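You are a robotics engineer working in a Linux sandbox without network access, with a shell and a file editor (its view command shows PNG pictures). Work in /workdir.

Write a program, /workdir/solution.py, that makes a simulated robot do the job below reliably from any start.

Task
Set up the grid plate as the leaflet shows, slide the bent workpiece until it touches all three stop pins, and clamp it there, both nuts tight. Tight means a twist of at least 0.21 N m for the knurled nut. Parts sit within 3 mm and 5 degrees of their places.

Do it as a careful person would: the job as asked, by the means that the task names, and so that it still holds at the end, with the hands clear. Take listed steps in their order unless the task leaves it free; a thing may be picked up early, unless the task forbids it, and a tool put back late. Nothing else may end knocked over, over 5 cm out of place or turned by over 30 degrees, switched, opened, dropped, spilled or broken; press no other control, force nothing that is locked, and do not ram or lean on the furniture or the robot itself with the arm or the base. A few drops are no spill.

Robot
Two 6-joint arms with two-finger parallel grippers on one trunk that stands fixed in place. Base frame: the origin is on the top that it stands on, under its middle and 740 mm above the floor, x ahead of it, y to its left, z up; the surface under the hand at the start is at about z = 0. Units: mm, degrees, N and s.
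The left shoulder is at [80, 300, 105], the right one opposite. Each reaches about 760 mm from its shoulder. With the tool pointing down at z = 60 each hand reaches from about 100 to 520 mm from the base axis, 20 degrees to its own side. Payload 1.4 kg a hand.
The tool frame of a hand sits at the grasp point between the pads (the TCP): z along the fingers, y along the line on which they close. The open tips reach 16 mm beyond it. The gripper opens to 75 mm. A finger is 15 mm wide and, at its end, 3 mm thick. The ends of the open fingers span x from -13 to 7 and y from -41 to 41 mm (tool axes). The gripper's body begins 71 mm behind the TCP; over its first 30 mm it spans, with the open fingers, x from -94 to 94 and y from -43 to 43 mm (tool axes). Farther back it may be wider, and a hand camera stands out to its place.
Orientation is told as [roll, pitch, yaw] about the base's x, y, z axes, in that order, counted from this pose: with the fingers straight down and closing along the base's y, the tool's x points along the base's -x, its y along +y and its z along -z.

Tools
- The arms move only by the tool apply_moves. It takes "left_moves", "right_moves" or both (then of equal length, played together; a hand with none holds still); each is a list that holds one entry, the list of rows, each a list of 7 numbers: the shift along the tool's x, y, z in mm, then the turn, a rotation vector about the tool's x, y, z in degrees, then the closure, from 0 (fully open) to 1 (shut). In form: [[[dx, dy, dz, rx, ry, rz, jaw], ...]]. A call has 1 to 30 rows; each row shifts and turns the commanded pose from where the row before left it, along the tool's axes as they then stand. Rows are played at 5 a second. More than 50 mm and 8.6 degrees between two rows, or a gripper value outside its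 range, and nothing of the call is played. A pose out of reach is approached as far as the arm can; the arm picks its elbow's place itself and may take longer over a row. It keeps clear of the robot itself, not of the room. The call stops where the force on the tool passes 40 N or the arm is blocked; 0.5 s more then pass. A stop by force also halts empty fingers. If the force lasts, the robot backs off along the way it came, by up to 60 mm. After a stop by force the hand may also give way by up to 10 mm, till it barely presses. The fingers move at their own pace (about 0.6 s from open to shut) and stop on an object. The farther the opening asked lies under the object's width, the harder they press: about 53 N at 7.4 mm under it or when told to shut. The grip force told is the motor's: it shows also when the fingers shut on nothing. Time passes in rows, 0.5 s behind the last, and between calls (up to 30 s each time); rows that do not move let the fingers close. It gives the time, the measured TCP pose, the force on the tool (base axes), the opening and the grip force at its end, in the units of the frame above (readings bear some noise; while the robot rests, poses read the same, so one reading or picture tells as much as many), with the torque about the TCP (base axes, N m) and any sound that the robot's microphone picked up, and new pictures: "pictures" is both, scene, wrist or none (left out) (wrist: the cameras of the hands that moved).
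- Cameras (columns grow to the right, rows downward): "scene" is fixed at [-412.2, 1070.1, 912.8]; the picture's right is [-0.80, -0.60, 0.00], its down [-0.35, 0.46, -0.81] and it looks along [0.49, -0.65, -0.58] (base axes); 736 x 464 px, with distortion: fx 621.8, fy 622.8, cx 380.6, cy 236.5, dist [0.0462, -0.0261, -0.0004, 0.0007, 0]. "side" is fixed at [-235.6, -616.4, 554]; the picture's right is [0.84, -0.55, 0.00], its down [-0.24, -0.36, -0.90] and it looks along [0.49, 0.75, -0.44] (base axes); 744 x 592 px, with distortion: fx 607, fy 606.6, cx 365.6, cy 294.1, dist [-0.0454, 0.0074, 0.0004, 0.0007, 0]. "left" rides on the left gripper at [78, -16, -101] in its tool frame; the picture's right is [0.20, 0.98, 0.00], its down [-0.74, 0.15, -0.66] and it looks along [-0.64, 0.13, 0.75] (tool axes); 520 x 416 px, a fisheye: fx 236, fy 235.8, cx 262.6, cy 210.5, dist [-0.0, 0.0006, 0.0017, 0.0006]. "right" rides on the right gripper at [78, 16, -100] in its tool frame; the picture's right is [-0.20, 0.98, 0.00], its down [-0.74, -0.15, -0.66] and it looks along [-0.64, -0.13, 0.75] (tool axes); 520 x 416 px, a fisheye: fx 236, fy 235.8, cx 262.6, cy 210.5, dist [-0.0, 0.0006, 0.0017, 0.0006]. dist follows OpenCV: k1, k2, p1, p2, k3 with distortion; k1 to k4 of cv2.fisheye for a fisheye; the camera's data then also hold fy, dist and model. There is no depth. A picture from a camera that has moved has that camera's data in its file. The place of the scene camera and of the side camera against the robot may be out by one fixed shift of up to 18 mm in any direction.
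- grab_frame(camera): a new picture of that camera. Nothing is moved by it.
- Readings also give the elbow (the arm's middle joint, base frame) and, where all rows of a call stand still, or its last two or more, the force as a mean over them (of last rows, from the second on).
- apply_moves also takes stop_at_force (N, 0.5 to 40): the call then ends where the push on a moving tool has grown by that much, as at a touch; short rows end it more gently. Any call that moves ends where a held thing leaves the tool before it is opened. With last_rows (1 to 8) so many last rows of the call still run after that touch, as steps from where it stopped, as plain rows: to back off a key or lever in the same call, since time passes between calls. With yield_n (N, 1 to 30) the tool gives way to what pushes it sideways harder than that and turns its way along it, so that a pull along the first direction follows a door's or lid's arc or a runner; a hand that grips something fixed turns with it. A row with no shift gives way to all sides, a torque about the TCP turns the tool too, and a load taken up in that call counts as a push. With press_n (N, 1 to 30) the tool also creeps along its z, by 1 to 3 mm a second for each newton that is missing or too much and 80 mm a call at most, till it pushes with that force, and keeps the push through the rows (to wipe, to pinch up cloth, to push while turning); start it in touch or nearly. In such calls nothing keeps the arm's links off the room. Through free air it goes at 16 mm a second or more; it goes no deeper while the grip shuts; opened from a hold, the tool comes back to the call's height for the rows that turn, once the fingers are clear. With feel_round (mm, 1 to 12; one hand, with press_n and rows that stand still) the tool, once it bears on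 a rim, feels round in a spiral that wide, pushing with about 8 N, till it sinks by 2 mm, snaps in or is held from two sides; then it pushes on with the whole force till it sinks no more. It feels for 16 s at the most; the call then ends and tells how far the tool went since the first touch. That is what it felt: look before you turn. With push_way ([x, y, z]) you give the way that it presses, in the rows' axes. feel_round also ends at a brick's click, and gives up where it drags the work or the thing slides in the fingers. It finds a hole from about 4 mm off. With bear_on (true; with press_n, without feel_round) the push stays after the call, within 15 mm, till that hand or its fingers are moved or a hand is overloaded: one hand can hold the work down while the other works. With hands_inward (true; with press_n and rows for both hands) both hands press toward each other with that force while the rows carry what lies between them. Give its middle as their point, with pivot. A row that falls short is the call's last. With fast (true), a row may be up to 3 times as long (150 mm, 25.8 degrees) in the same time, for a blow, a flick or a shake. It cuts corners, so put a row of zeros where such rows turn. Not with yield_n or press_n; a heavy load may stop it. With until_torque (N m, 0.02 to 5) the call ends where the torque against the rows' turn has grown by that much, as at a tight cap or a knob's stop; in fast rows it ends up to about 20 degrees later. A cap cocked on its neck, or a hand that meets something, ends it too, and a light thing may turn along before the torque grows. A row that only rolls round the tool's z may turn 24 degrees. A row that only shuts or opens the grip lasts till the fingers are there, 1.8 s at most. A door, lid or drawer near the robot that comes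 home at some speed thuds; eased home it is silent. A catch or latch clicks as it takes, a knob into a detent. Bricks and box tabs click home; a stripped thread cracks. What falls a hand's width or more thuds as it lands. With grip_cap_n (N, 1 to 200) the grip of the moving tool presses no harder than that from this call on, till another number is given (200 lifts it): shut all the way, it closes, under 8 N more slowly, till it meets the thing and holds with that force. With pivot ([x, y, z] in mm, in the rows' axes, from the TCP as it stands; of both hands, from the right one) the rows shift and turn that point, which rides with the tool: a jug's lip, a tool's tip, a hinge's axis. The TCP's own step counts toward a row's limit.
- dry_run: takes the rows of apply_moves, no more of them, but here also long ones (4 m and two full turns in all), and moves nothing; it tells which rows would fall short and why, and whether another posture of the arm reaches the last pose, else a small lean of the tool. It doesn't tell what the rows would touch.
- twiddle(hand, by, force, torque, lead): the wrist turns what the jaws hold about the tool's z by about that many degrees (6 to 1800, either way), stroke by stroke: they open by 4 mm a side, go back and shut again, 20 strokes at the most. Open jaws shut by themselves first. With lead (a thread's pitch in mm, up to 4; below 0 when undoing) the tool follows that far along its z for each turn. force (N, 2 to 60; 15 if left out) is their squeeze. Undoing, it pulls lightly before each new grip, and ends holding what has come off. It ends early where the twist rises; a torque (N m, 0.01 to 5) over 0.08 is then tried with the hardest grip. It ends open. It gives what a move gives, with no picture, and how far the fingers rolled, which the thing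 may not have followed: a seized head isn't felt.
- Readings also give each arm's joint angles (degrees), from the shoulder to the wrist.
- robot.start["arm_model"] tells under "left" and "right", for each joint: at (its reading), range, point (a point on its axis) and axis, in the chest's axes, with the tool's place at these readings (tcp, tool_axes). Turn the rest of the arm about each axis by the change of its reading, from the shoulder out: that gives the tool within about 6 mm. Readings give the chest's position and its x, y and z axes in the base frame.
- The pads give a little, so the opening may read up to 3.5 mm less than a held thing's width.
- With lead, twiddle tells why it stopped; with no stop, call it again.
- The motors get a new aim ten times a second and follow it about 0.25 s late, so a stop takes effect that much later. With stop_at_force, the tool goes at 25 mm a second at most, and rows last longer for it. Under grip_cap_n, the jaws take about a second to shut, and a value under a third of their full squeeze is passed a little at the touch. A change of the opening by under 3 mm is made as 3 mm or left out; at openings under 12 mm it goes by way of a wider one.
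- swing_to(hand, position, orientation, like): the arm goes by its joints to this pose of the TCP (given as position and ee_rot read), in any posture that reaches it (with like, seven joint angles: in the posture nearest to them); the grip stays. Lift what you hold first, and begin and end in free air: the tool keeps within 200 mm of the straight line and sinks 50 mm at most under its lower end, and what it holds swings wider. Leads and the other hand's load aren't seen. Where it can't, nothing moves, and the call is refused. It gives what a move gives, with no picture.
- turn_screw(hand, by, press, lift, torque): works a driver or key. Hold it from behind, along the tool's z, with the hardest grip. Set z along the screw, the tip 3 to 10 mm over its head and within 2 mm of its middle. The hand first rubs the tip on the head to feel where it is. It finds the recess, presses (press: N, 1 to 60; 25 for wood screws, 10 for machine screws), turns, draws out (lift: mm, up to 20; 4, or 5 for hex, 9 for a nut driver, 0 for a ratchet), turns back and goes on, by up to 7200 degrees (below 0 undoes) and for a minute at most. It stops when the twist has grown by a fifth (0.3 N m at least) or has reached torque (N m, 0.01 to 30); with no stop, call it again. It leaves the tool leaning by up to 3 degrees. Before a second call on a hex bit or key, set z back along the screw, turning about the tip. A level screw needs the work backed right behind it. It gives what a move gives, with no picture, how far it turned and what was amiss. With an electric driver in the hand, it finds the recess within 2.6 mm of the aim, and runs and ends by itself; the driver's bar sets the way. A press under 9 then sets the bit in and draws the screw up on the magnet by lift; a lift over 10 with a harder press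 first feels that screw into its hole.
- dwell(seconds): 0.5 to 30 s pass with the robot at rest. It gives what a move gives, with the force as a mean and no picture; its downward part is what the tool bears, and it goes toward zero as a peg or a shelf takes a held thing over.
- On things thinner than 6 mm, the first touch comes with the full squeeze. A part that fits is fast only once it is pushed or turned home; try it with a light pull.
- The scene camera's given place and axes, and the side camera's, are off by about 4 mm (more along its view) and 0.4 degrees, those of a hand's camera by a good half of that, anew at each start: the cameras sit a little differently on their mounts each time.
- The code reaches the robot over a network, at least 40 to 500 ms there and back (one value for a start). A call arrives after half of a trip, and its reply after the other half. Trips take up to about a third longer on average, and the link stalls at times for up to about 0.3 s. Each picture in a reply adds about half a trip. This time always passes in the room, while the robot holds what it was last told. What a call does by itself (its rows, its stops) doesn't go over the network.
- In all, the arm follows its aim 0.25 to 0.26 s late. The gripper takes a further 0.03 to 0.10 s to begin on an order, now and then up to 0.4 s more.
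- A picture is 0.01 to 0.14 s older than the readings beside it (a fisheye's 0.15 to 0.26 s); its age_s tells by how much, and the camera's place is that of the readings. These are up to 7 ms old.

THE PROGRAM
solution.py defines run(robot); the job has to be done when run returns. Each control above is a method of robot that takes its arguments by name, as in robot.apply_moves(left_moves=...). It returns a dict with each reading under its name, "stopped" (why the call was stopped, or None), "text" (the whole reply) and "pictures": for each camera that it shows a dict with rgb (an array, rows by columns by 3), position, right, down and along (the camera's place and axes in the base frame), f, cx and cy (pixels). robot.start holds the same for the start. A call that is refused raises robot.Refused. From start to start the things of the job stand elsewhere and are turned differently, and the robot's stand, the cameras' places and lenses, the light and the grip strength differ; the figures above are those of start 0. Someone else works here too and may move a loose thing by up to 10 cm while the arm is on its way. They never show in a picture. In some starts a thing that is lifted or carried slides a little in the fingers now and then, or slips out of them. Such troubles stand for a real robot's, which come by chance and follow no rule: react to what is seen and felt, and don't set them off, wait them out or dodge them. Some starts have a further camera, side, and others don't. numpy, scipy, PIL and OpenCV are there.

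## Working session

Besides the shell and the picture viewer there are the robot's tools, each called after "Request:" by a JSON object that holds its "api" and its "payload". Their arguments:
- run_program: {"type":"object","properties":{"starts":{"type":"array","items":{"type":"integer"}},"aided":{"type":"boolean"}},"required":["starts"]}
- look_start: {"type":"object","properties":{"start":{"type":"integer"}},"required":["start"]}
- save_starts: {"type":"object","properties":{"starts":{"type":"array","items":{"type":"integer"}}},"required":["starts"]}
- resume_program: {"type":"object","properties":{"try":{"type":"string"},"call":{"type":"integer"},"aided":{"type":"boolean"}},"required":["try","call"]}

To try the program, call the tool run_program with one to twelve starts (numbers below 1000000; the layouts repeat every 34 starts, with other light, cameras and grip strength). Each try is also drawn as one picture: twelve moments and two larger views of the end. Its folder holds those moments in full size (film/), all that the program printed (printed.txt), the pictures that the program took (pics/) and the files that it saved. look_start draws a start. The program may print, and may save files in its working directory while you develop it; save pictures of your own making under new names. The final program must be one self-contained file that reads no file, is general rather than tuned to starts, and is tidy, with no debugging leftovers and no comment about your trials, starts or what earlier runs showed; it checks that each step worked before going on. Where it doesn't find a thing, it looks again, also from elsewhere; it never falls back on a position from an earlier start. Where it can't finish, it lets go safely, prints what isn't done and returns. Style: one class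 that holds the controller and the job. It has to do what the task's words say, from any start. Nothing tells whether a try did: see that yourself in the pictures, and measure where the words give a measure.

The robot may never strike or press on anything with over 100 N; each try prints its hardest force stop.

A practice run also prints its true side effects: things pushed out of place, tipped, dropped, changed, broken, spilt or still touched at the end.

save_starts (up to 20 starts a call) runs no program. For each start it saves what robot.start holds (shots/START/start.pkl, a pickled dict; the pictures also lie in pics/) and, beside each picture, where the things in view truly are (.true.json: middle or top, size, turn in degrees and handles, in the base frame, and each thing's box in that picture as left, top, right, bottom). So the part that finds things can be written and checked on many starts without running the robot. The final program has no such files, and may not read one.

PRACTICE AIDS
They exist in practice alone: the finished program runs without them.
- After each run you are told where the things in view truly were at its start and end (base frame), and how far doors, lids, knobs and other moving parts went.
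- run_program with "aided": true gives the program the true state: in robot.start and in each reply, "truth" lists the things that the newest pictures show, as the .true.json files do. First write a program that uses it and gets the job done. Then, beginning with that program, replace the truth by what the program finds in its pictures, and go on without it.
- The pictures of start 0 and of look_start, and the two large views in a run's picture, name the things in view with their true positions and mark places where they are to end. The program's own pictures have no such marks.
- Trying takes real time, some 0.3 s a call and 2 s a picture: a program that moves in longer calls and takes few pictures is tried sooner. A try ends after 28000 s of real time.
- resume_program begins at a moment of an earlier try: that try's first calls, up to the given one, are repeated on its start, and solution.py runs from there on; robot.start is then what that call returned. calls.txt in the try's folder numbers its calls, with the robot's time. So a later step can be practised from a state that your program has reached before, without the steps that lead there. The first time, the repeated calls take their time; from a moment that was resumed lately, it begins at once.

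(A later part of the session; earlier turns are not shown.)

```bash
cd /workdir && cat src/h_job.py src/f_grasp.py src/z_run.py
```

```text
    # ---- The job

    def get_bearings(self):
        """Calibrates both arms on the plate, maps the bench and finds the parts."""
        raised = [(arm, mirrored(arm.side, SURVEY[0])) for arm in self.arms]
        rows = max(len(self.sweep(arm, [q])) for arm, q in raised)
        self.play([(arm, self.sweep(arm, [q], rows)) for arm, q in raised])
        views = self.survey()
        for arm in self.arms:
            self.learn_camera(arm, [view for view in views if view.arm is arm])
        unused = [self.develop(view) for view in views]
        for _ in range(2):
            unused = [view for view in unused if not self.sight_plate(view)]
        if self.plate is None:
            raise Unfinished("the grid plate was not found")
        self.map_bench([view for view in self.rebased(views) if view.arm.sightings])
        self.map_clutter(BIN_HEIGHT)
        for arm in self.arms[::-1]:
            for _ in range(4 if arm.sightings else 7):
                been = np.array([sighting.q for sighting in arm.sightings] + [view.q for view in views if view.arm is arm][len(SURVEY):] + [arm.q])

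                def rate(sight, q):
                    novelty = np.linalg.norm((q[:, None] - been) * [1, 1.5, 1.5, 1, 1, 0.4], axis=2).min(1)
                    return 4 * np.maximum(0, sight[:, 2] + 0.8) + np.abs(q[:, 4]) / 40 - novelty / 30

                view = self.look_at(arm, self.plate[:3, 3], (230, 300, 380), rate)
                if view is not None:
                    views.append(view)
                    self.sight_plate(view)
        self.take_stock(self.rebased(views))

    def rebased(self, views):
        for view in views:
            view.camera = self.camera(view.arm, view.q, view.slack)
        return views

    def offset(self, part, at, view):
        """How far a picture shows a part from a pose: shift and turn. None if it does not show it there."""
        part.at = at
        turning = 1 if part.kind.closing is None else 5
        if not self.refit(view, part, pose(position=middle(part)), [2, 2, 2, 1.5, 1.5, turning]):
            return None
        return as_change(np.linalg.inv(at) @ part.at)

    def sits(self, part, at):
        """Whether a part that was just let go is seen at its place, by the hand as it stands or else from elsewhere."""
        views = [self.develop(self.look(self.busy))]
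        while views[-1] is not None:
            off = self.offset(part, self.plate_in(views[-1]) @ at, views[-1])
            if off is not None and (np.abs(off) < ([9, 9, 4, 4, 4, 8] if part.kind is WORKPIECE else [3, 3, 3, 4, 4, 3])).all():
                part.at = self.plate @ at @ nudge(off * [1, 1, 0, 0, 0, 1] * (part.kind.closing is not None))
                return True
            if len(views) == 3:
                break
            views.append(self.look_from(35, place(self.plate @ at, part.kind.middle), (160, 220), views))
        return False

    def install(self, entry):
        """Brings a part to its place in the fixture."""
        kind = entry.kind
        at = shifted(entry.at, OFF_THE_PINS * (kind is WORKPIECE))
        rests = shifted(at, THREAD_LENGTH * Z * (kind is NUT))
        for _ in range(14):
            part = next((part for part in self.candidates(kind) if self.inspect(part) and part.kind is kind), None)
            if part is None:
                raise Unfinished(f"no loose {kind.name} was found")
            if self.carry(part, self.stop(kind, self.plate @ at, name=entry.hole)) and self.sits(part, rests):
                part.home = entry
                return part
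        raise Unfinished(f"the {kind.name} could not be put at {entry.hole}")

    def gaps(self, piece, view):
        """The workpiece's gaps to the three pins. None unless the picture shows both it and the plate's holes."""
        at, plate = np.linalg.inv(self.plate) @ piece.at, self.plate_in(view)
        off = None if plate is self.plate else self.offset(piece, plate @ at, view)
        piece.at = self.plate @ at @ nudge(np.zeros(6) if off is None else off)
        pins = [GRID[entry.hole] + 16 * Z for entry in FIXTURE if entry.kind is PIN]
        return None if off is None else gap(part_solids(piece)[0], place(self.plate, np.array(pins))) - PIN.width / 2

    def touches(self, piece):
        """Whether the workpiece is seen at all three pins. A narrow gap has to show in two pictures to count."""
        views, widest = [], []
        for slant in (0, 20, 20, 30):
            view = self.look_from(slant, place(self.plate, np.array([-15.0, -5, 17])), (205, 260), views)
            gaps = view and self.gaps(piece, view)
            views += filter(None, [view])
            widest += [] if gaps is None else [gaps.max()]
            if len(widest) == 2 or widest and not TOUCH < widest[0] < 2:
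                break
        return min(widest, default=np.inf) < TOUCH

    def slide(self, piece):
        """Slides the workpiece by its flange against the side pins and along them to the end pin, rocks it home,
        and gives it a last push with one finger."""
        goal = self.stop(WORKPIECE, self.plate @ piece.home.at, name=piece.home.hole)
        for _ in range(5):
            step = self.plan(piece, goal, relay=False)
            if self.attempt(self.grasp, piece, step):
                arm, axes, view = step.arm, self.plate[:3, :3], self.develop(self.look(step.arm))
                plate = self.plate_in(view)
                self.refit_held(view, piece)
                home = self.tool_for(piece, plate @ piece.home.at, step.tool)
                home[2, 3] = self.tool(arm)[2, 3]
                away = (self.tool(arm) - home)[:3, 3] @ axes[:, 0]

                def push(x, y, yaw=0.0):
                    self.glide(arm, pose(turn(Z, yaw) @ home[:3, :3], home[:3, 3] + axes @ [x, y, 0]), 1.5, False)

                for aim in ((away, 6), (away, 2), (-5, 2), (-4, 8, 1.5), (-4, 8, -1.5), (-4, 8)):
                    push(*aim)
                self.unhand(arm)
                self.set_jaw(arm, 12, 3)
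                push(-3, 12)
                self.glide(arm, home, 2)
                self.glide(arm, hover(self.tool(arm)), 8)
            if self.touches(piece):
                return
        raise Unfinished("the workpiece does not touch all three pins")

    def free_turn(self, arm, nut, ask):
        """The widest run of headings, falling, through which an upright hand can turn a nut.
        It keeps well off the robot's body, or comes as near as the robot allows when asked."""
        yaws = np.arange(180, -180, -7.5)
        q = self.solve(arm, self.on_nut(nut.at, yaws, 0))
        free = self.reachable(arm, q, 5) & self.reachable(arm, self.solve(arm, self.on_nut(nut.at, yaws, HOVER)), 3)
        _, beside, body = self.clearance(arm, np.where(free[:, None], q, WORK_POSE), NUT.hand, self.obstacles(nut))
        run = longest_run(free & (beside > 2) & (body > (BODY_HIT if ask else BODY_CLEAR)))
        if ask and len(run) > 1:
            run = run[longest_run(np.r_[np.concatenate([self.permitted(arm, q[half]) for half in np.array_split(run, 2)]), False])]
        return yaws[run[:1]] - 7.5 * np.arange(min(len(run), 30))

    def on_nut(self, at, yaws, height):
        return at @ pose(turn(Z, yaws) @ DOWN, np.multiply.outer(20 + height + 0 * yaws, Z))

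    def reach_nut(self, nut, end):
        """Brings open fingers round a nut at one end of their stroke. Gives the arm, the nut's lowest pose,
        the stroke's headings and the nut's height."""
        for ask in (False, True):
            choices = [(arm, self.free_turn(arm, nut, ask)) for arm in self.arms]
            arm, yaws = max(choices, key=lambda choice: len(choice[1]) + 0.5 * (choice[0] is self.busy))
            if len(yaws) > 14:
                break
        self.set_jaw(arm, NUT.width + JAW_ROOM - 4, 0)
        if len(yaws) < 5 or not self.travel(arm, self.solve(arm, self.on_nut(nut.at, yaws[end], HOVER))):
            raise Unfinished(f"no hand can turn the nut at {nut.home.hole}")
        at = self.plate_in(self.develop(self.look(arm))) @ nut.home.at
        height = max(nut.at[2, 3] - (self.plate @ nut.home.at)[2, 3], 0)
        self.glide(arm, self.on_nut(at, yaws[end], height), 7)
        return arm, at, yaws, height

    def loosen(self, nut):
        arm, at, yaws, height = self.reach_nut(nut, -1)
        self.set_jaw(arm, 0, 3)
        self.play([(arm, self.solve(arm, self.on_nut(at, yaws[::-1], height)))], False)
        self.let_go(arm, NUT.width)

    def tighten(self, nut):
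        """Runs a nut down its stud, stroke by stroke, and twists it tight. Tells whether it took the twist."""
        arm, at, yaws, height = self.reach_nut(nut, 0)
        tight, fall = False, THREAD_PITCH * (yaws[0] - yaws) / 360
        for _ in range(int(1.6 * THREAD_LENGTH / fall[-1])):
            self.set_jaw(arm, 0, 3)
            if not self.holds(arm, NUT):
                break
            ring = self.solve(arm, self.on_nut(at, yaws[1:], height - 0.8 - fall[1:]))
            tight = self.play([(arm, ring)], False, until_torque=0.25) and self.twist_tight(arm, at, height, yaws[-1])
            if tight:
                break
            height = max(height - fall[-1], 0)
            self.set_jaw(arm, NUT.width + JAW_ROOM - 4, 2)
            back = yaws[:np.abs((self.yaw_on(arm, at) - yaws + 180) % 360 - 180).argmin() + 1][::-1]
            self.play([(arm, self.solve(arm, self.on_nut(at, np.r_[back[1::2], yaws[0]], height)))], fast=True)
        self.let_go(arm, NUT.width)
        nut.at = shifted(self.plate @ nut.home.at, (0 if tight else height) * Z)
        return bool(tight)

    def yaw_on(self, arm, at):
        return heading((np.linalg.inv(at) @ self.tool(arm))[:3, :3] @ -X)

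    def twist_tight(self, arm, at, height, last):
        """Twists on in small steps till the wrist trails far enough, then eases off. False if the nut still runs."""
        yaw, lags = self.yaw_on(arm, at), [0]
        for turned in np.arange(2, min((yaw - last) % 360 + 4, 40), 1.5):
            self.play([(arm, self.solve(arm, self.on_nut(at, np.array([yaw - turned]), height - 0.8)))], False)
            lags.append(arm.q[5] - arm.aim[5])
            if lags[-1] > TIGHT_LAG:
                break
        self.play([(arm, [self.joints(arm)])], False)
        return lags[-1] > TIGHT_LAG or len(lags) > 12 and min(lags[-8:]) > LEAST_LAG

    def clamp(self, nut):
        """Tightens a nut and sees that it is down on its strap."""
        for _ in range(3):
            if self.tighten(nut) and self.sits(nut, nut.home.at):
                return
        raise Unfinished(f"the nut at {nut.home.hole} is not tight")

    def work(self):
        self.get_bearings()
        for part in list(filter(self.on_plate, self.parts)):
            self.inspect(part)
        for entry in FIXTURE:
            part = self.install(entry)
            if entry.kind is WORKPIECE:
                piece = part
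                self.slide(piece)
        nuts = [part for part in self.parts if part.home and part.kind is NUT]
        for _ in range(3):
            if not self.touches(piece):
                self.slide(piece)
            for nut in nuts + nuts[:1]:
                self.clamp(nut)
            if self.touches(piece):
                return
            for nut in nuts:
                self.loosen(nut)
        raise Unfinished("the workpiece leaves its pins as it is clamped")

    def run(self):
        try:
            self.work()
            print("The workpiece is clamped against its three pins and both nuts are tight.")
        except (Unfinished, self.robot.Refused) as trouble:
            left = [f"{entry.kind.name} at {entry.hole}" for entry in FIXTURE if entry not in [part.home for part in self.parts]]
            print(f"Not done: {trouble}. Not in place: {', '.join(left) or 'nothing'}. The workpiece is not clamped.")
        for arm in self.arms:
            if arm.held:
                self.set_aside(arm)
        for arm in sorted(self.arms, key=lambda arm: arm is not self.busy):
            self.park(arm)

    # ---- Choosing grasps

    def sunk(self, kind, at):
        """How far a part at a pose has to rise to come out of a hole or off a stud."""
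        local = np.linalg.inv(self.plate) @ at
        name = min(GRID, key=lambda name: np.linalg.norm((GRID[name] - local[:3, 3])[:2]))
        if np.linalg.norm((GRID[name] - local[:3, 3])[:2]) > 5 or local[2, 2] < 0.9:
            return 0.0
        return max(0.0, (STUD_HEIGHT if name in STUDS and kind.bores else 0) - local[2, 3])

    def stop(self, kind, at, cost=0.0, name=None, skews=(0,)):
        """A place where a part can be taken or left. It may be taken askew by some angles, as the fingers square it."""
        rise = LIFT + self.sunk(kind, at) if kind is not WORKPIECE else 32 + 28 * (at[2, 3] > PLATE_TOP)
        about = place(at, kind.anchor)
        poses = pose(position=about) @ pose(turn(Z, skews)) @ pose(position=-about) @ at
        return Record(at=at, cost=cost, name=name, rise=rise, poses=(poses[:, None] @ kind.spins).reshape(-1, 4, 4),
                      skew_costs=np.repeat((np.array(skews) / 14) ** 2, len(kind.spins)))

    def relays(self, part):
        """Places to leave a part so as to take it anew: spare holes, and free spots on the bench."""
        kind, stops = part.kind, []
        shapes = self.obstacles(part)
        if kind in (PAD, PIN):
            for name in ("A1", "A3", "A5", "D5", "G1", "G3", "G5"):
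                at = self.plate @ pose(position=GRID[name] - PEG_LENGTH * Z)
                if min(gap(shape, place(at, 20 * Z[None]))[0] for shape in shapes) > 18:
                    stops.append(self.stop(kind, at, 2.5, name))
        spots = np.array([[x, y, 12.0] for x in range(60, 521, 20) for y in range(-700, 701, 20)])
        room = np.min([gap(shape, spots) for shape in shapes + [self.plate_solid()]], 0)
        room = room - np.linalg.norm(kind.corners - kind.middle, axis=1).max()
        roomy = (room > 20) & (np.min([gap(foot, spots) for foot in MAST[:1] + FEET], 0) > 100)
        spots, room = spots[roomy], room[roomy]
        wishes = [middle(part), self.plate[:3, 3], (200, 0, 0), (380, 0, 0)]
        wishes += [(x, y * side, 0) for x, y in ((260, 130), (330, 300), (230, 480)) for side in (1, -1)]
        chosen = {np.argmin(np.linalg.norm(spots - wish, axis=1) - 3 * np.minimum(room, 60)) for wish in wishes if len(spots)}
        for k in sorted(chosen):
            for stance, cost in kind.stances:
                even = kind.closing is None and abs(stance[2, 2]) > 0.9
                for yaw in range(0, 360, 360 if even else 30):
                    at = pose(turn(Z, yaw)) @ stance
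                    at = shifted(at, (spots[k] - place(at, kind.middle)) * [1, 1, 0])
                    stops.append(self.stop(kind, at, cost + 2 * ramp(room[k], 50, 20)))
        return stops

    def rate_reach(self, arm, stop, tools):
        """The cost of tool poses at a stop, as far as the arm's reach, the bench and earlier failures go."""
        cost = np.full(tools.shape[:-2], np.inf, np.float32)
        likely = (tools[..., 2, 2] < -0.42) & (np.abs(tools[..., 2, 1]) < 0.45)
        likely[likely] = (tools[likely][:, 2] @ HAND_EXTREMES).min(1) > 0.5
        tools = tools[likely]
        q = self.solve(arm, tools)
        read = q - arm.errors[:6]
        spare = np.minimum(np.minimum(read - JOINT_LOW, JOINT_HIGH - read).min(1), q[:, 2] + 62)
        lean = np.degrees(np.arcsin(np.abs(tools[:, 2, :2])))
        rated = (2 * ramp(spare, 14, 3) + (lean[:, 0] / 40) ** 2 + lean[:, 1] / 8 + np.abs(q[:, 4]) / 90
                 + np.abs(q[:, 5]) / 200 + ramp(q[:, 2], 0, -60))
        for distance, alignment in likeness(tools, arm.failures, stop):
            rated += 4 * ramp(distance, 36, 18) * ramp(alignment, 2.4, 2.9)
        for distance, alignment in likeness(tools, arm.barred, stop):
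            rated[(distance < 8) & (alignment > 2.95)] = np.inf
        cost[likely] = np.where(spare > 3, rated, np.inf)
        return cost

    def rate_room(self, arm, hand, stop, tools, shapes):
        """The further cost of tool poses for how near the hand comes to things there and on its ways in and out."""
        q = self.solve(arm, passages(stop, tools))
        good = self.reachable(arm, q).all(0)
        cost = np.full(len(tools), np.inf)
        if good.any():
            below, beside, body = self.clearance(arm, q[:, good].reshape(-1, 6), hand, shapes).reshape(3, len(q), -1).min(1)
            tight = 1.5 * ramp(below, 3, 0.5) + 6 * ramp(beside, 14, 1.5) ** 2 + 6 * ramp(body, BODY_CLEAR, BODY_HIT) ** 2
            cost[good] = np.where((below > 0.5) & (beside > 1.5) & (body > BODY_HIT), tight, np.inf)
        return cost

    def barred(self, arm, hand, stop, tool):
        """Whether the robot's guard would keep an arm from a pose near its body. Such poses are remembered."""
        q = self.solve(arm, passages(stop, tool))
        if self.clearance(arm, q, hand, [])[2].min() > BODY_CLEAR or self.permitted(arm, q).all():
            return False
        arm.barred.append(tool)
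        return True

    def plan(self, part, goal, holder=None, relay=True):
        """The next step on the cheapest chain of carries to a goal: the arm, the stop and the tool's pose there.
        That is a grasp, or, for a part in a hand, where to leave it. None if there is no such chain."""
        kind = part.kind
        grasps, grasp_costs = kind.grasps, kind.grasp_costs + 4
        if holder:
            grasps, grasp_costs = np.concatenate([grasps, [np.linalg.inv(part.grip)]]), np.r_[grasp_costs, np.inf]
        loose = kind is STRAP and part.at[2, 3] < 15 or kind in (PIN, SLEEVE) and abs(part.at[2, 2]) < 0.7
        stops = [goal] + ([] if holder else [self.stop(kind, part.at, np.inf, skews=(0, 15, -15, 30, -30) if loose else (0,))])
        shapes, checked, costs, refusals = self.obstacles(part), {}, [], 0

        def rough_costs(arm, stop, grasps):
            return self.rate_reach(arm, stop, stop.poses[:, None] @ grasps) + stop.skew_costs[:, None]

        def best_spin(stop, arm, grasp):
            tools, cost = stop.poses @ grasp, rough_costs(arm, stop, grasp[None])[:, 0]
            left = np.isfinite(cost)
            cost[left] += self.rate_room(arm, kind.hand, stop, tools[left], shapes)
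            return cost.min(), tools[cost.argmin()]

        for enough in (13 if holder is None else 6, 40) if relay else [40]:
            stops += self.relays(part) if costs else []
            costs += [[rough_costs(arm, stop, grasps).min(0) for arm in self.arms] for stop in stops[len(costs):]]
            table = np.array(costs)
            if kind is NUT and goal.name:
                table[0][:, np.abs(grasps[:, 2, 2]) < 0.998] = np.inf
            while refusals < 50 and len(checked) < 5000:
                for key, (cost, _) in checked.items():
                    table[key] = cost
                total, steps = cheapest_chain(table, np.array([stop.cost for stop in stops]), grasp_costs,
                                              holder and self.arms.index(holder))
                if total > enough:
                    break
                doubtful = [key for key in steps if key not in checked]
                if not doubtful:
                    doubtful = [key for key in steps if self.barred(self.arms[key[1]], kind.hand, stops[key[0]], checked[key][1])]
                    refusals += len(doubtful)
                if not doubtful:
                    stop, arm, _ = steps[0]
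                    return Record(arm=self.arms[arm], stop=stops[stop], tool=checked[steps[0]][1], width=None, cost=total)
                for stop, arm, grasp in doubtful:
                    checked[stop, arm, grasp] = best_spin(stops[stop], self.arms[arm], grasps[grasp])
        return None

    def plan_pinch(self, part):
        """A step that takes a part anyhow, by its middle or an end, with the width that it has that way. Or None."""
        stop, shapes, steps = self.stop(part.kind, part.at), self.obstacles(part), []
        corners, spans = place(part.at, part.kind.corners), np.ptp(part.kind.corners, axis=0)
        for share in (0, -0.3, 0.3):
            spot, slopes = place(part.at, part.kind.middle + share * spans * (spans == spans.max())), np.abs(PINCHES[:, 2, 1])
            widths = 2 * np.abs((corners - spot) @ PINCHES[:, :, 1].T).max(0)
            tools = pose(PINCHES, spot) @ pose(position=(-1, 0, -13))
            lowest = (tools[:, 2] @ HAND_EXTREMES).min(1) - slopes * (widths / 2 + 12)
            tools = shifted(tools, np.outer(np.maximum(1.5 - lowest, 0), Z))
            bites = corners[:, 2].max() - tools[:, 2] @ [1, 0, 16, 1] - slopes * widths / 2
            for width in range(14, 60, 5):
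                fitting, hand = (np.abs(widths - width - 2.5) <= 2.5) & (bites > 1.5), hand_balls(width + JAW_ROOM, width)
                for arm in self.arms:
                    costs = self.rate_reach(arm, stop, tools[fitting]) + 8 / bites[fitting] + width / 30 + 2 * abs(share)
                    left = np.isfinite(costs)
                    costs[left] += self.rate_room(arm, hand, stop, tools[fitting][left], shapes)
                    steps += [Record(arm=arm, stop=stop, tool=tool, width=width, cost=cost, hand=hand)
                              for tool, cost in zip(tools[fitting], costs) if np.isfinite(cost)]
        steps.sort(key=lambda step: step.cost)
        return next((step for step in steps[:120] if not self.barred(step.arm, step.hand, stop, step.tool)), None)


def run(robot):
    Fixturer(robot).run()
```

```bash
cd /workdir && cat src/e_plan.py src/c_arm.py; cat dev_log.py dev_run.py dev_undo.py
```

```text
    # ---- Planning

    def obstacles(self, ignore=None):
        """Everything that an arm has to keep clear of, but for the bench top, the plate and the robot itself."""
        shapes = list(self.furniture)
        if self.plate is not None:
            shapes += [solid(self.plate @ pose(position=GRID[name]), (0, 0, STUD_HEIGHT), 4) for name in STUDS]
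        for part in self.parts:
            if part is not ignore and part.grip is None:
                shapes += part_solids(part)
        return shapes

    def clearance(self, arm, q, balls, shapes):
        """For each row of joint angles, the gap to the bench top or the plate, that to some solids, and that to the robot."""
        tool, (links, thick) = self.tool(arm, q), link_balls(arm.side, q)
        points, radii = place(tool, balls[:, :3]), balls[:, 3]
        below = np.minimum((points[..., 2] - radii).min(1), (links[..., 2] - thick).min(1))
        beside = np.full(len(q), np.inf)
        body = np.min([(gap(link, points) - radii).min(1) for link in arm_solids(arm.side, q)[:3]], 0)
        centre = place(tool, np.array([[0, 0, -70.0]]))
        span = np.linalg.norm(balls[:, :3] - [0, 0, -70], axis=1).max() + 60
        plate = [] if self.plate is None else [self.plate_solid()]
        for least, group in ((below, plate), (beside, shapes), (body, BODY[arm.side])):
            for shape in group:
                near = gap(shape, centre)[:, 0] < span
                np.minimum(least, (gap(shape, links) - thick).min(1), out=least)
                if near.any():
                    least[near] = np.minimum(least[near], (gap(shape, points[near]) - radii).min(1))
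        return np.array([below, beside, body])

    def permitted(self, arm, q):
        """Which rows of joint angles the robot's guard lets an arm reach, one after the other, coming from above."""
        other = self.arms[arm is self.arms[0]]
        if other.held or not self.park(other):
            return np.ones(len(q), bool)
        high = raised_over(q[0])
        lead = np.vstack([np.linspace(self.joints(arm), high, 7)[1:], np.linspace(high, q[0], 7)[1:-1]])
        try:
            text = self.robot.dry_run(**rows_along(arm, self.aims(arm, np.vstack([lead, q]))[0]))["text"]
        except self.robot.Refused:
            return np.ones(len(q), bool)
        short = [int(row) for rows in re.findall(r"short: row ([\d, ]+)", text) for row in rows.split(",")]
        return ~np.isin(len(lead) + 1 + np.arange(len(q)), short)

    def balls(self, arm):
        """The hand with what it holds, or with the room that its fingers need for their next move."""
        if arm.held:
            return np.vstack([hand_balls(arm.width, arm.width), load_balls(arm.held)])
        return hand_balls(*sorted([arm.width, 75 * (1 - arm.jaw)], reverse=True))

    def plate_solid(self):
        return solid(shifted(self.plate, -PLATE_TOP * Z), (*PLATE_HALF, PLATE_TOP))

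    def reachable(self, arm, q, spare=2.0):
        read = q - arm.errors[:6]
        with np.errstate(invalid="ignore"):
            return ((read > JOINT_LOW + spare) & (read < JOINT_HIGH - spare)).all(-1) & (q[..., 2] > min(spare, 0) - 62)

    def route(self, arm, goal):
        """Stations of a free way by the joints to a goal, or None. A way with less room is taken if there is no other."""
        start, balls, shapes = self.joints(arm), self.balls(arm), self.obstacles()
        known = {}

        def rooms(q):
            below, beside, body = self.clearance(arm, q, balls, shapes)
            return np.array([np.minimum(below, beside), body])

        def free(a, b, care):
            key = a.tobytes() + b.tobytes()
            if key not in known:
                q = np.linspace(a, b, int(np.abs((b - a) * [2, 2, 2, 1.4, 1, 0.6]).max() / 4) + 2)
                known[key] = np.array([np.abs((q - end) * [5, 5, 5, 4, 3, 1]).max(1) for end in (start, goal)]), *rooms(q)
            away, room, body = known[key]
            near_ends = (ends[:, :, None] + 0.15 * care ** 2 * away * [[[1]], [[0.3]]]).min(1)
            return (np.all(room > np.minimum(care * TRAVEL_GAP, near_ends[0] - 1.5))
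                    and np.all(body > np.minimum(min(care, 1) * BODY_CLEAR, near_ends[1] - 4 / care)))

        def ways_up(q):
            lifts = [q + [0, -lean, -bend, 0, 0, 0] for lean, bend in ((4, 3), (10, 3), (5, 14), (22, 0), (15, 25))]
            lifts += list(self.solve(arm, shifted(self.tool(arm, q), np.outer((50, 120), Z))))
            lifts += [raised_over(q), np.array([q[0], -12, 14, -30, 0, q[5]])]
            return [lift for lift in lifts if self.reachable(arm, lift, 0)]

        ends, ups, downs = rooms(np.array([start, goal])), ways_up(start), ways_up(goal)
        options = [[]] + [[q] for q in ups + downs] + [[a, b] for a in ups for b in downs]
        options.sort(key=lambda via: effort(np.diff([start, *via, goal], axis=0)).sum())
        options += [[a, ups[-1], downs[-1], b] for a in ups for b in downs]
        for care in (1.8, 1, 0.55, 0.3)[not arm.held:]:
            for via in options:
                stations = [start, *via, goal]
                if all(free(a, b, care) for a, b in zip(stations, stations[1:])):
                    return stations[1:]
        return None

    def travel(self, arm, goal):
        """Takes an arm to joint angles through free air, with the other one parked. Tells whether it got there."""
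        if not self.reachable(arm, goal, -6) or not self.park(self.arms[arm is self.arms[0]]):
            return False
        self.busy = arm
        return self.go(arm, goal)

    def go(self, arm, goal):
        """Takes an arm along a route. Out of a dead end it first goes back the way it came."""
        stations = self.route(arm, goal)
        while stations is None and arm.trail and self.route(arm, mirrored(arm.side, PARK)) is None:
            self.play([(arm, self.sweep(arm, [arm.trail.pop()]))])
            stations = self.route(arm, goal)
        if stations is None:
            return False
        arm.trail = [*arm.trail, self.joints(arm), *stations[:-1]][-12:]
        if self.play([(arm, self.sweep(arm, stations))]):
            return False
        return row_lengths(steps_between(np.array([self.tool(arm), self.tool(arm, goal)])), 22, 4.5)[0] < 1

    def park(self, arm):
        goal = mirrored(arm.side, PARK)
        return np.abs(arm.q + arm.errors[:6] - goal).max() < 5 or self.go(arm, goal)

    def view_poses(self, arm, target, distance, rate):
        """Free poses from which a hand's camera sees a point, best first. rate(lines of sight, joints) is their cost."""
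        turns = np.array(np.meshgrid(np.arange(-180, 180, 15), np.arange(-60, 36, 12), np.arange(-45, 46, 15))).reshape(3, -1)
        rotations = turn(Z, turns[0]) @ turn(Y, turns[1]) @ turn(X, turns[2]) @ DOWN
        spot = place(arm.mount, distance * unit(np.array([0, -0.42, 1])))
        tools = pose(rotations, target - rotations @ spot)
        q = self.solve(arm, tools)
        good = self.reachable(arm, q, 4)
        q, eyes = q[good], (tools[good] @ arm.mount)[:, :3, 3]
        order = np.argsort(rate(unit(target - eyes), q) + 0.1 * effort(q - self.joints(arm)))
        balls, shapes = hand_balls(75, 0), self.obstacles()
        for batch in np.split(order, range(24, len(order), 24)):
            roomy = (self.clearance(arm, q[batch], balls, shapes).T > [10, 10, 28]).all(1)
            sight = np.linspace(eyes[batch], target - 45 * unit(target - eyes[batch]), 12, axis=1)
            screens = shapes + BODY[arm.side] + arm_solids(arm.side, q[batch])[:3]
            yield from q[batch[roomy & (np.min([gap(shape, sight).min(1) for shape in screens], 0) > 10)]]

    def look_at(self, arm, target, distances, rate):
        """A picture of a point from a fitting pose, or None."""
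        for distance in distances:
            for _, q in zip(range(4), self.view_poses(arm, target, distance, rate)):
                if self.travel(arm, q):
                    return self.develop(self.look(arm))
        return None

    def look_from(self, slant, point, distances, earlier=()):
        """A picture of a point at about a slant from above, from another side than earlier ones. None if no arm gets there."""
        def rate(sight, q):
            same = [np.maximum(sight @ unit(point - view.camera[:3, 3]) - 0.7, 0) for view in earlier]
            return ((np.degrees(np.arccos(-sight[:, 2])) - slant) / 16) ** 2 + np.abs(q[:, 4]) / 40 + 20 * sum(same)

        def remoteness(arm):
            return abs(np.hypot(point[0] - 60, point[1] - 300 * arm.side) - 280) - 40 * (arm is self.busy)

        for arm in sorted(self.arms, key=remoteness):
            self.set_jaw(arm, 75, 0)
            view = self.look_at(arm, point, distances, rate)
            if view is not None:
                return view
        return None

class Fixturer:
    """Drives both arms, keeps a model of the bench and does the job."""

    def __init__(self, robot):
        self.robot = robot
        self.arms = [self.new_arm(name) for name in SIDE]
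        self.plate, self.busy, self.missed = None, None, {}
        self.parts, self.furniture, self.leaflet, self.rack = [], [], [], []
        self.clear, self.bin, self.known, self.ground = np.zeros((4, *CELLS.shape[:2]), bool)

    # ---- Arms

    def new_arm(self, name):
        start = self.robot.start
        tool = read_pose(start, name)
        q = joints_for(SIDE[name], tool)
        mount = np.linalg.inv(tool) @ camera_pose(start["pictures"][name])
        return Record(name=name, side=SIDE[name], q=q, aim=q.copy(), slack=0.0, jaw=0.0, force=np.zeros(3),
                      width=start[name + "_width"], given_mount=mount, mount=mount, errors=ERROR_MEAN.copy(),
                      base=np.eye(4), sightings=[], failures=[], barred=[], trail=[], held=None)

    def note(self, arm, tool):
        q = joints_for(arm.side, tool)
        arm.slack = np.clip(arm.slack + (q[0] - arm.q[0]) / JOINT_PLAY, -1, 1)
        arm.q = q

    def take_reply(self, reply):
        self.reply = reply
        for arm in self.arms:
            self.note(arm, read_pose(reply, arm.name))
            arm.width = reply[arm.name + "_width"]
            arm.force = np.array(reply.get(arm.name + "_mean force", reply[arm.name + "_wrist_force"]))
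        return reply

    def joints(self, arm):
        return arm.q + joint_errors(arm.errors, arm.q, arm.slack)

    def tool(self, arm, q=None):
        return arm.base @ chain(arm.side, self.joints(arm) if q is None else q)[0] @ pose(position=arm.errors[12] * Z)

    def solve(self, arm, tool):
        return joints_for(arm.side, np.linalg.inv(arm.base) @ tool @ pose(position=-arm.errors[12] * Z))

    def aims(self, arm, path):
        """Commands that lead each moving joint by its friction and play, and leave the others slack."""
        at, way, slack, out = self.joints(arm), np.zeros(6), arm.slack, [arm.aim]
        for q in path:
            moving = np.abs(q - at) > 0.05
            way, at = np.where(moving, np.sign(q - at), way), np.where(moving, q, at)
            slack = way[0] or slack
            out.append(at + way * FRICTION - joint_errors(arm.errors, at - arm.errors[:6], slack))
        return np.clip(out, JOINT_LOW - 1, JOINT_HIGH + 1), way

    def play(self, paths, free=True, **options):
        """Moves arms along (arm, joint path) pairs of equal length. Tells why they stopped short, if they did."""
        plans = [(arm, *self.aims(arm, path)) for arm, path in paths]
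        limits = (135, 24) if options.get("fast") else (45, 8)
        cuts = np.max([row_lengths(steps_between(chain(arm.side, aims)[0]), *limits) for arm, aims, _ in plans], 0)
        clock = np.concatenate([[0]] + [k + np.linspace(0, 1, int(cut) + 2)[1:] for k, cut in enumerate(cuts)])
        for first in range(0, len(clock) - 1, 30):
            moves = {}
            for arm, aims, _ in plans:
                part = resample(aims, np.arange(len(aims)), clock[first:first + 31])
                moves.update(rows_along(arm, part))
                arm.aim = part[-1]
            reply = self.take_reply(self.robot.apply_moves(pictures="none", **moves, **options))
            short = "out of reach" in reply["text"] and any(np.abs(arm.q - arm.aim).max() > 2 for arm, _, _ in plans)
            if reply["stopped"] or short:
                for arm, _, _ in plans:
                    arm.aim = arm.q.copy()
                return reply["stopped"] or "out of reach"
        for arm, _, way in plans if free else ():
            surplus = arm.aim - arm.q - way * FRICTION
            beyond = np.sign(surplus) * np.maximum(np.abs(surplus) - np.where(way, 0.35, FRICTION + 0.1), 0)
            arm.aim = arm.aim - beyond - 0.3 * np.abs(way) * (surplus - beyond)
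        return None

    def sweep(self, arm, stations, rows=0):
        """A path by the joints through stations, gentle at both ends."""
        stations = [self.joints(arm), *stations]
        fine = np.vstack([np.linspace(a, b, 24, endpoint=False) for a, b in zip(stations, stations[1:])] + [stations[-1]])
        clock = np.r_[0, np.cumsum(row_lengths(steps_between(self.tool(arm, fine)), 32, 6.5) + 1e-6)]
        rows = max(rows, int(clock[-1]) + 3)
        speed = np.minimum(np.minimum(np.arange(rows) + 1, np.arange(rows, 0, -1)), 3)
        return resample(fine, clock, np.cumsum(speed) / speed.sum() * clock[-1])

    def line(self, arm, goal, step, start=None):
        """The joint path that takes the tool straight to a pose, in steps of so many mm."""
        start = self.tool(arm) if start is None else start
        change = as_change(np.linalg.inv(start) @ goal)
        rows = int(max(np.linalg.norm(change[:3]) / step, np.linalg.norm(change[3:]) / 4)) + 1
        return self.solve(arm, np.array([start @ nudge(change * (k + 1) / rows) for k in range(rows)]))

    def glide(self, arm, goal, step=8, free=True, **options):
        """Takes the tool straight to a pose, as far as that is in reach."""
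        path = self.line(arm, goal, step)
        path = path[np.cumprod(self.reachable(arm, path, -6)) > 0]
        return self.play([(arm, path)], free, **options) if len(path) else "out of reach"

    def settle(self, arm, goal, point=(0, 0, 0), within=0.6, tries=7):
        """Brings a point of the tool to where it lies at a near pose. Each joint that moves adds scatter, so few do."""
        weight = np.array([1, 1, 0.6, 0.9, 0.9, 0.5])
        for _ in range(tries):
            q = self.joints(arm)
            _, joints, axes = chain(arm.side, q)
            tool, joints = self.tool(arm), place(arm.base, joints)
            at = place(tool, np.asarray(point, float))
            miss = weight * np.r_[place(goal, np.asarray(point, float)) - at, as_change(goal @ np.linalg.inv(tool))[3:]]
            if np.linalg.norm(miss[:2]) < within and np.linalg.norm(miss) < 2 * within:
                return True
            effect = weight[:, None] * np.vstack([np.radians(np.cross(axes, at - joints)).T, axes.T])
            choices = []
            for code in range(1, 64):
                used = effect * (code >> np.arange(6) & 1)
                change = np.linalg.solve(used.T @ used + 0.01 * np.eye(6), used.T @ miss)
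                choices.append((np.sum((miss - used @ change) ** 2) + np.sum((JOINT_SCATTER * used) ** 2), code, change))
            if not self.reachable(arm, q + min(choices)[2], -1) or self.play([(arm, [q + min(choices)[2]])]):
                break
        return False

    def set_jaw(self, arm, width, rows):
        """Opens or shuts the fingers over so many rows, the arm at rest; with no rows, during its next move."""
        jaws = np.linspace(1 - arm.width / 75, 1 - width / 75, rows + 1)[1:].clip(0, 1)
        arm.jaw = float(np.clip(1 - width / 75, 0, 1))
        if rows:
            moves = {arm.name + "_moves": [[[0] * 6 + [jaw] for jaw in jaws.tolist()]]}
            self.take_reply(self.robot.apply_moves(pictures="none", **moves))

    def look(self, arm):
        picture = self.robot.grab_frame(camera=arm.name)["pictures"][arm.name]
        self.note(arm, camera_pose(picture) @ np.linalg.inv(arm.given_mount))
        return Record(arm=arm, rgb=picture["rgb"], q=arm.q, slack=arm.slack, width=arm.width,
                      lens=(picture["f"], picture["fy"], picture["cx"], picture["cy"], *picture["dist"]),
                      others=[(other, other.q) for other in self.arms])

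# ---- dev logging
import pickle,time
np.set_printoptions(suppress=True,linewidth=200,precision=1)
LOG=open('log.txt','w'); F=None; VIEWS=[]
def log(*a): print(f"{getattr(F,'reply',{}).get('t',0):.0f}s #{CALLS[0]}",*a,file=LOG,flush=True)
CALLS=[0]; CAP=[2300]
class Spy:
    def __init__(s,r): s.r=r; s.start=r.start; s.Refused=r.Refused
    def __getattr__(s,n):
        def call(**k):
            if getattr(F,'reply',{}).get('t',0)>CAP[0]: raise TimeoutError('time cap')
            CALLS[0]+=1; out=getattr(s.r,n)(**k)
            if out.get('stopped') or n not in('apply_moves','grab_frame','dry_run') or 'sound' in out['text'] or n!='dry_run' and 'short' in out['text']: log(n,'|',' '.join(l for l in out['text'].splitlines() if not l.startswith(('left_','right_','chest','t:')))[:600])
            return out
        return call
def wrap(name,after):
    old=getattr(Fixturer,name)
    def new(self,*a,**k):
        t=time.process_time(); r=old(self,*a,**k); after(self,r,time.process_time()-t,*a,**k); return r
    setattr(Fixturer,name,new)
def _look(f,v,dt,arm):
    v.n=len(VIEWS); v.t=getattr(f,'reply',{}).get('t',0)
    VIEWS.append(dict(hand=arm.name,rgb=cv2.imencode('.png',v.rgb)[1],q=v.q,slack=v.slack,width=v.width,lens=v.lens,others=[q for _,q in v.others],fits=[],errors=arm.errors,plate=f.plate,t=v.t))
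wrap('look',_look)
_fo=fit_outline
def fit_outline(views,kind,at,frame,spread,reaches):
    r=_fo(views,kind,at,frame,spread,reaches); v=views[0]
    if hasattr(v,'n'):
        VIEWS[v.n]['fits'].append((kind.name,at,r.at,r.quality,v.camera)); reaches[0]==7 or log(f'  fit v{v.n} {kind.name} q={r.quality:.2f}',r.change,'at',place(r.at,kind.middle))
    return r
wrap('plan',lambda f,r,dt,part,goal,holder=None,relay=True: log('plan',part.kind.name,'held' if holder else '',r and f"{r.arm.name} cost {r.cost:.1f} stop {r.stop.name} {r.stop.at[:3,3]} axis {r.stop.at[:3,2]} toolz {r.tool[:3,2]} q {f.solve(r.arm,r.tool).round()} skew {np.degrees(np.arcsin(min(1,abs(r.tool[:3,1]@r.stop.at[:3,2 if part.kind.closing is None else 1 if part.kind is STRAP else 0])))):.0f}",'barred',[len(a.barred) for a in f.arms],f'{dt:.1f}cpu'))
wrap('grasp',lambda f,r,dt,part,step: log('grasp',r,'w',step.arm.width,part.grip is not None and part.grip[:3,3]))
wrap('plate_in',lambda f,r,dt,v: log('  plate_in',r is not f.plate and as_change(np.linalg.inv(f.plate)@r)))
def _glide(f,r,dt,arm,goal,*a,**k):
    if PECK and a[:1]==(3,) and len(PECK[-1])%2: PECK[-1].append(f.tool(arm))
    if arm.held or r: log('  glide',r or '',f.tool(arm)[:3,3]-goal[:3,3],'F',arm.force,'w',arm.width)
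wrap('glide',_glide)
wrap('settle',lambda f,r,dt,arm,goal,*a,**k: (PECK and PECK[-1].append(f.tool(arm)),log('  settle',r,f.tool(arm)[:3,3]-goal[:3,3])))
wrap('go',lambda f,r,dt,arm,goal: r or log('GO FAILED',arm.name,goal,f.joints(arm)))
def desc(g): return f"{g.kind.name} {g.score:.2f} {middle(g)} t{np.degrees(np.arccos(np.clip(g.at[2,2],-1,1))):.0f} y{heading(g.at[:3,0]):.0f}"
wrap('identify',lambda f,r,dt,views,part: log(' identify',[v.n for v in views],' | '.join(map(desc,r)),f'{dt:.1f}cpu'))
wrap('recognise',lambda f,r,dt,views,*a: log(' recognise',[v.n for v in views],' | '.join(map(desc,r)),f'{dt:.1f}cpu'))
wrap('inspect',lambda f,r,dt,part: r or log('INSPECT FAILED',desc(part)))
wrap('put',lambda f,r,dt,part,step: log('put' if r else 'PUT FAILED',step.stop.name,'grip',part.grip[:3,3]))
wrap('plan_pinch',lambda f,r,dt,part: log('PINCH',part.kind.name,r and f"{r.arm.name} cost {r.cost:.1f} w {r.width} toolz {r.tool[:3,2]} y {r.tool[:3,1]} q {f.solve(r.arm,r.tool).round()}",f'{dt:.1f}cpu'))
wrap('set_aside',lambda f,r,dt,arm: log('ASIDE',f.tool(arm)[:3,3]))
PECK=[]
_seat=Fixturer.seat
def seat(f,arm,part,tool,depth):
    PECK.append([]); r=_seat(f,arm,part,tool,depth); P=np.array(PECK.pop()); ax=turn(Z,heading(tool[:3,3]-(tool@arm.mount)[:3,3]))
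    tip=lambda t:(place(t,part.grip[:3,3])-place(tool,part.grip[:3,3]))@ax
    log('SEAT' if r else 'SEAT FAILED',part.kind.name,len(P)//2,f'lean {np.degrees(np.arccos(-tool[2,2])):.0f}',' '.join(f'({tip(a)[0]:.1f},{tip(a)[1]:.1f}>{tip(b)[2]-depth:.1f})' for a,b in zip(P[0::2],P[1::2]))); return r
Fixturer.seat=seat
wrap('drag',lambda f,r,dt,p: log('DRAG',f.tool(f.busy)[:3,2:].T,p.at[:3,3]))
wrap('dropped',lambda f,r,dt,arm: r and log('DROPPED',f.tool(arm)[:3,3]))
wrap('offset',lambda f,r,dt,part,at,v: log('  offset',v.n,r))
wrap('sits',lambda f,r,dt,part,at: log('sits' if r else 'SITS FAILED',part.kind.name))
wrap('gaps',lambda f,r,dt,part,v: log('gaps',v.n,r is not None and r.round(2).tolist()))
wrap('free_turn',lambda f,r,dt,arm,nut,ask: log('free_turn',arm.name,r[:1],len(r)))
TW=[]
wrap('play',lambda f,r,dt,paths,*a,**k: TW.append((paths[0][0].q[5]-paths[0][0].aim[5],f.reply[paths[0][0].name+'_wrist_torque'][2])))
_tt=Fixturer.twist_tight
def twist_tight(f,arm,at,h,last):
    del TW[:-1]; r=_tt(f,arm,at,h,last); log('twist_tight',r,f'h {h:.1f}',' '.join(f'{a:.1f}/{b:.2f}' for a,b in TW)); return r
Fixturer.twist_tight=twist_tight
wrap('tighten',lambda f,r,dt,nut: log('tighten' if r else 'TIGHTEN FAILED'))
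wrap('install',lambda f,r,dt,e: log('=== installed',e.kind.name,e.hole))
wrap('get_bearings',lambda f,r,dt: log('plate',f.plate[:3,3],heading(f.plate[:3,0]),[len(a.sightings) for a in f.arms],len(f.leaflet),len(f.rack),f'{dt:.0f}cpu'))
def dump(f):
    pickle.dump(f.robot.start,open('start.pkl','wb')); pickle.dump(VIEWS,open('views.pkl','wb'))
    pickle.dump([vars(s) for s in f.furniture],open('furn.pkl','wb'))
    pickle.dump(dict(plate=f.plate,arms=[(a.errors,a.mount,getattr(a,'gains',None)) for a in f.arms]),open('cal.pkl','wb'))
def run(robot):
    global F
    F=f=Fixturer(Spy(robot)); t=time.process_time()
    try: f.run()
    except Exception:
        import traceback; log('CRASH',traceback.format_exc()); print('CRASH',traceback.format_exc()[-300:])
    finally:
        dump(f); import resource; log('END cpu',round(time.process_time()-t),'rss',resource.getrusage(0).ru_maxrss//1024,'views',len(VIEWS))
_work=Fixturer.work
def work(f):
    _work(f)
    for nut in [p for p in f.parts if p.home and p.kind is NUT]:
        arm,at,yaws,h=f.reach_nut(nut,-1); f.set_jaw(arm,0,3); yaw=f.yaw_on(arm,at); del TW[:]; ys=[]
        for turned in np.arange(1,13,1.0):
            f.play([(arm,f.solve(arm,f.on_nut(at,np.array([yaw+turned]),h)))],False); ys.append((f.yaw_on(arm,at)-yaw+180)%360-180)
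        log('UNDO',nut.home.hole,' '.join(f'{y:.1f}:{a:.1f}/{b:.2f}' for y,(a,b) in zip(ys,TW)))
        f.play([(arm,[f.joints(arm)])],False); f.let_go(arm,NUT.width)
Fixturer.work=work
```

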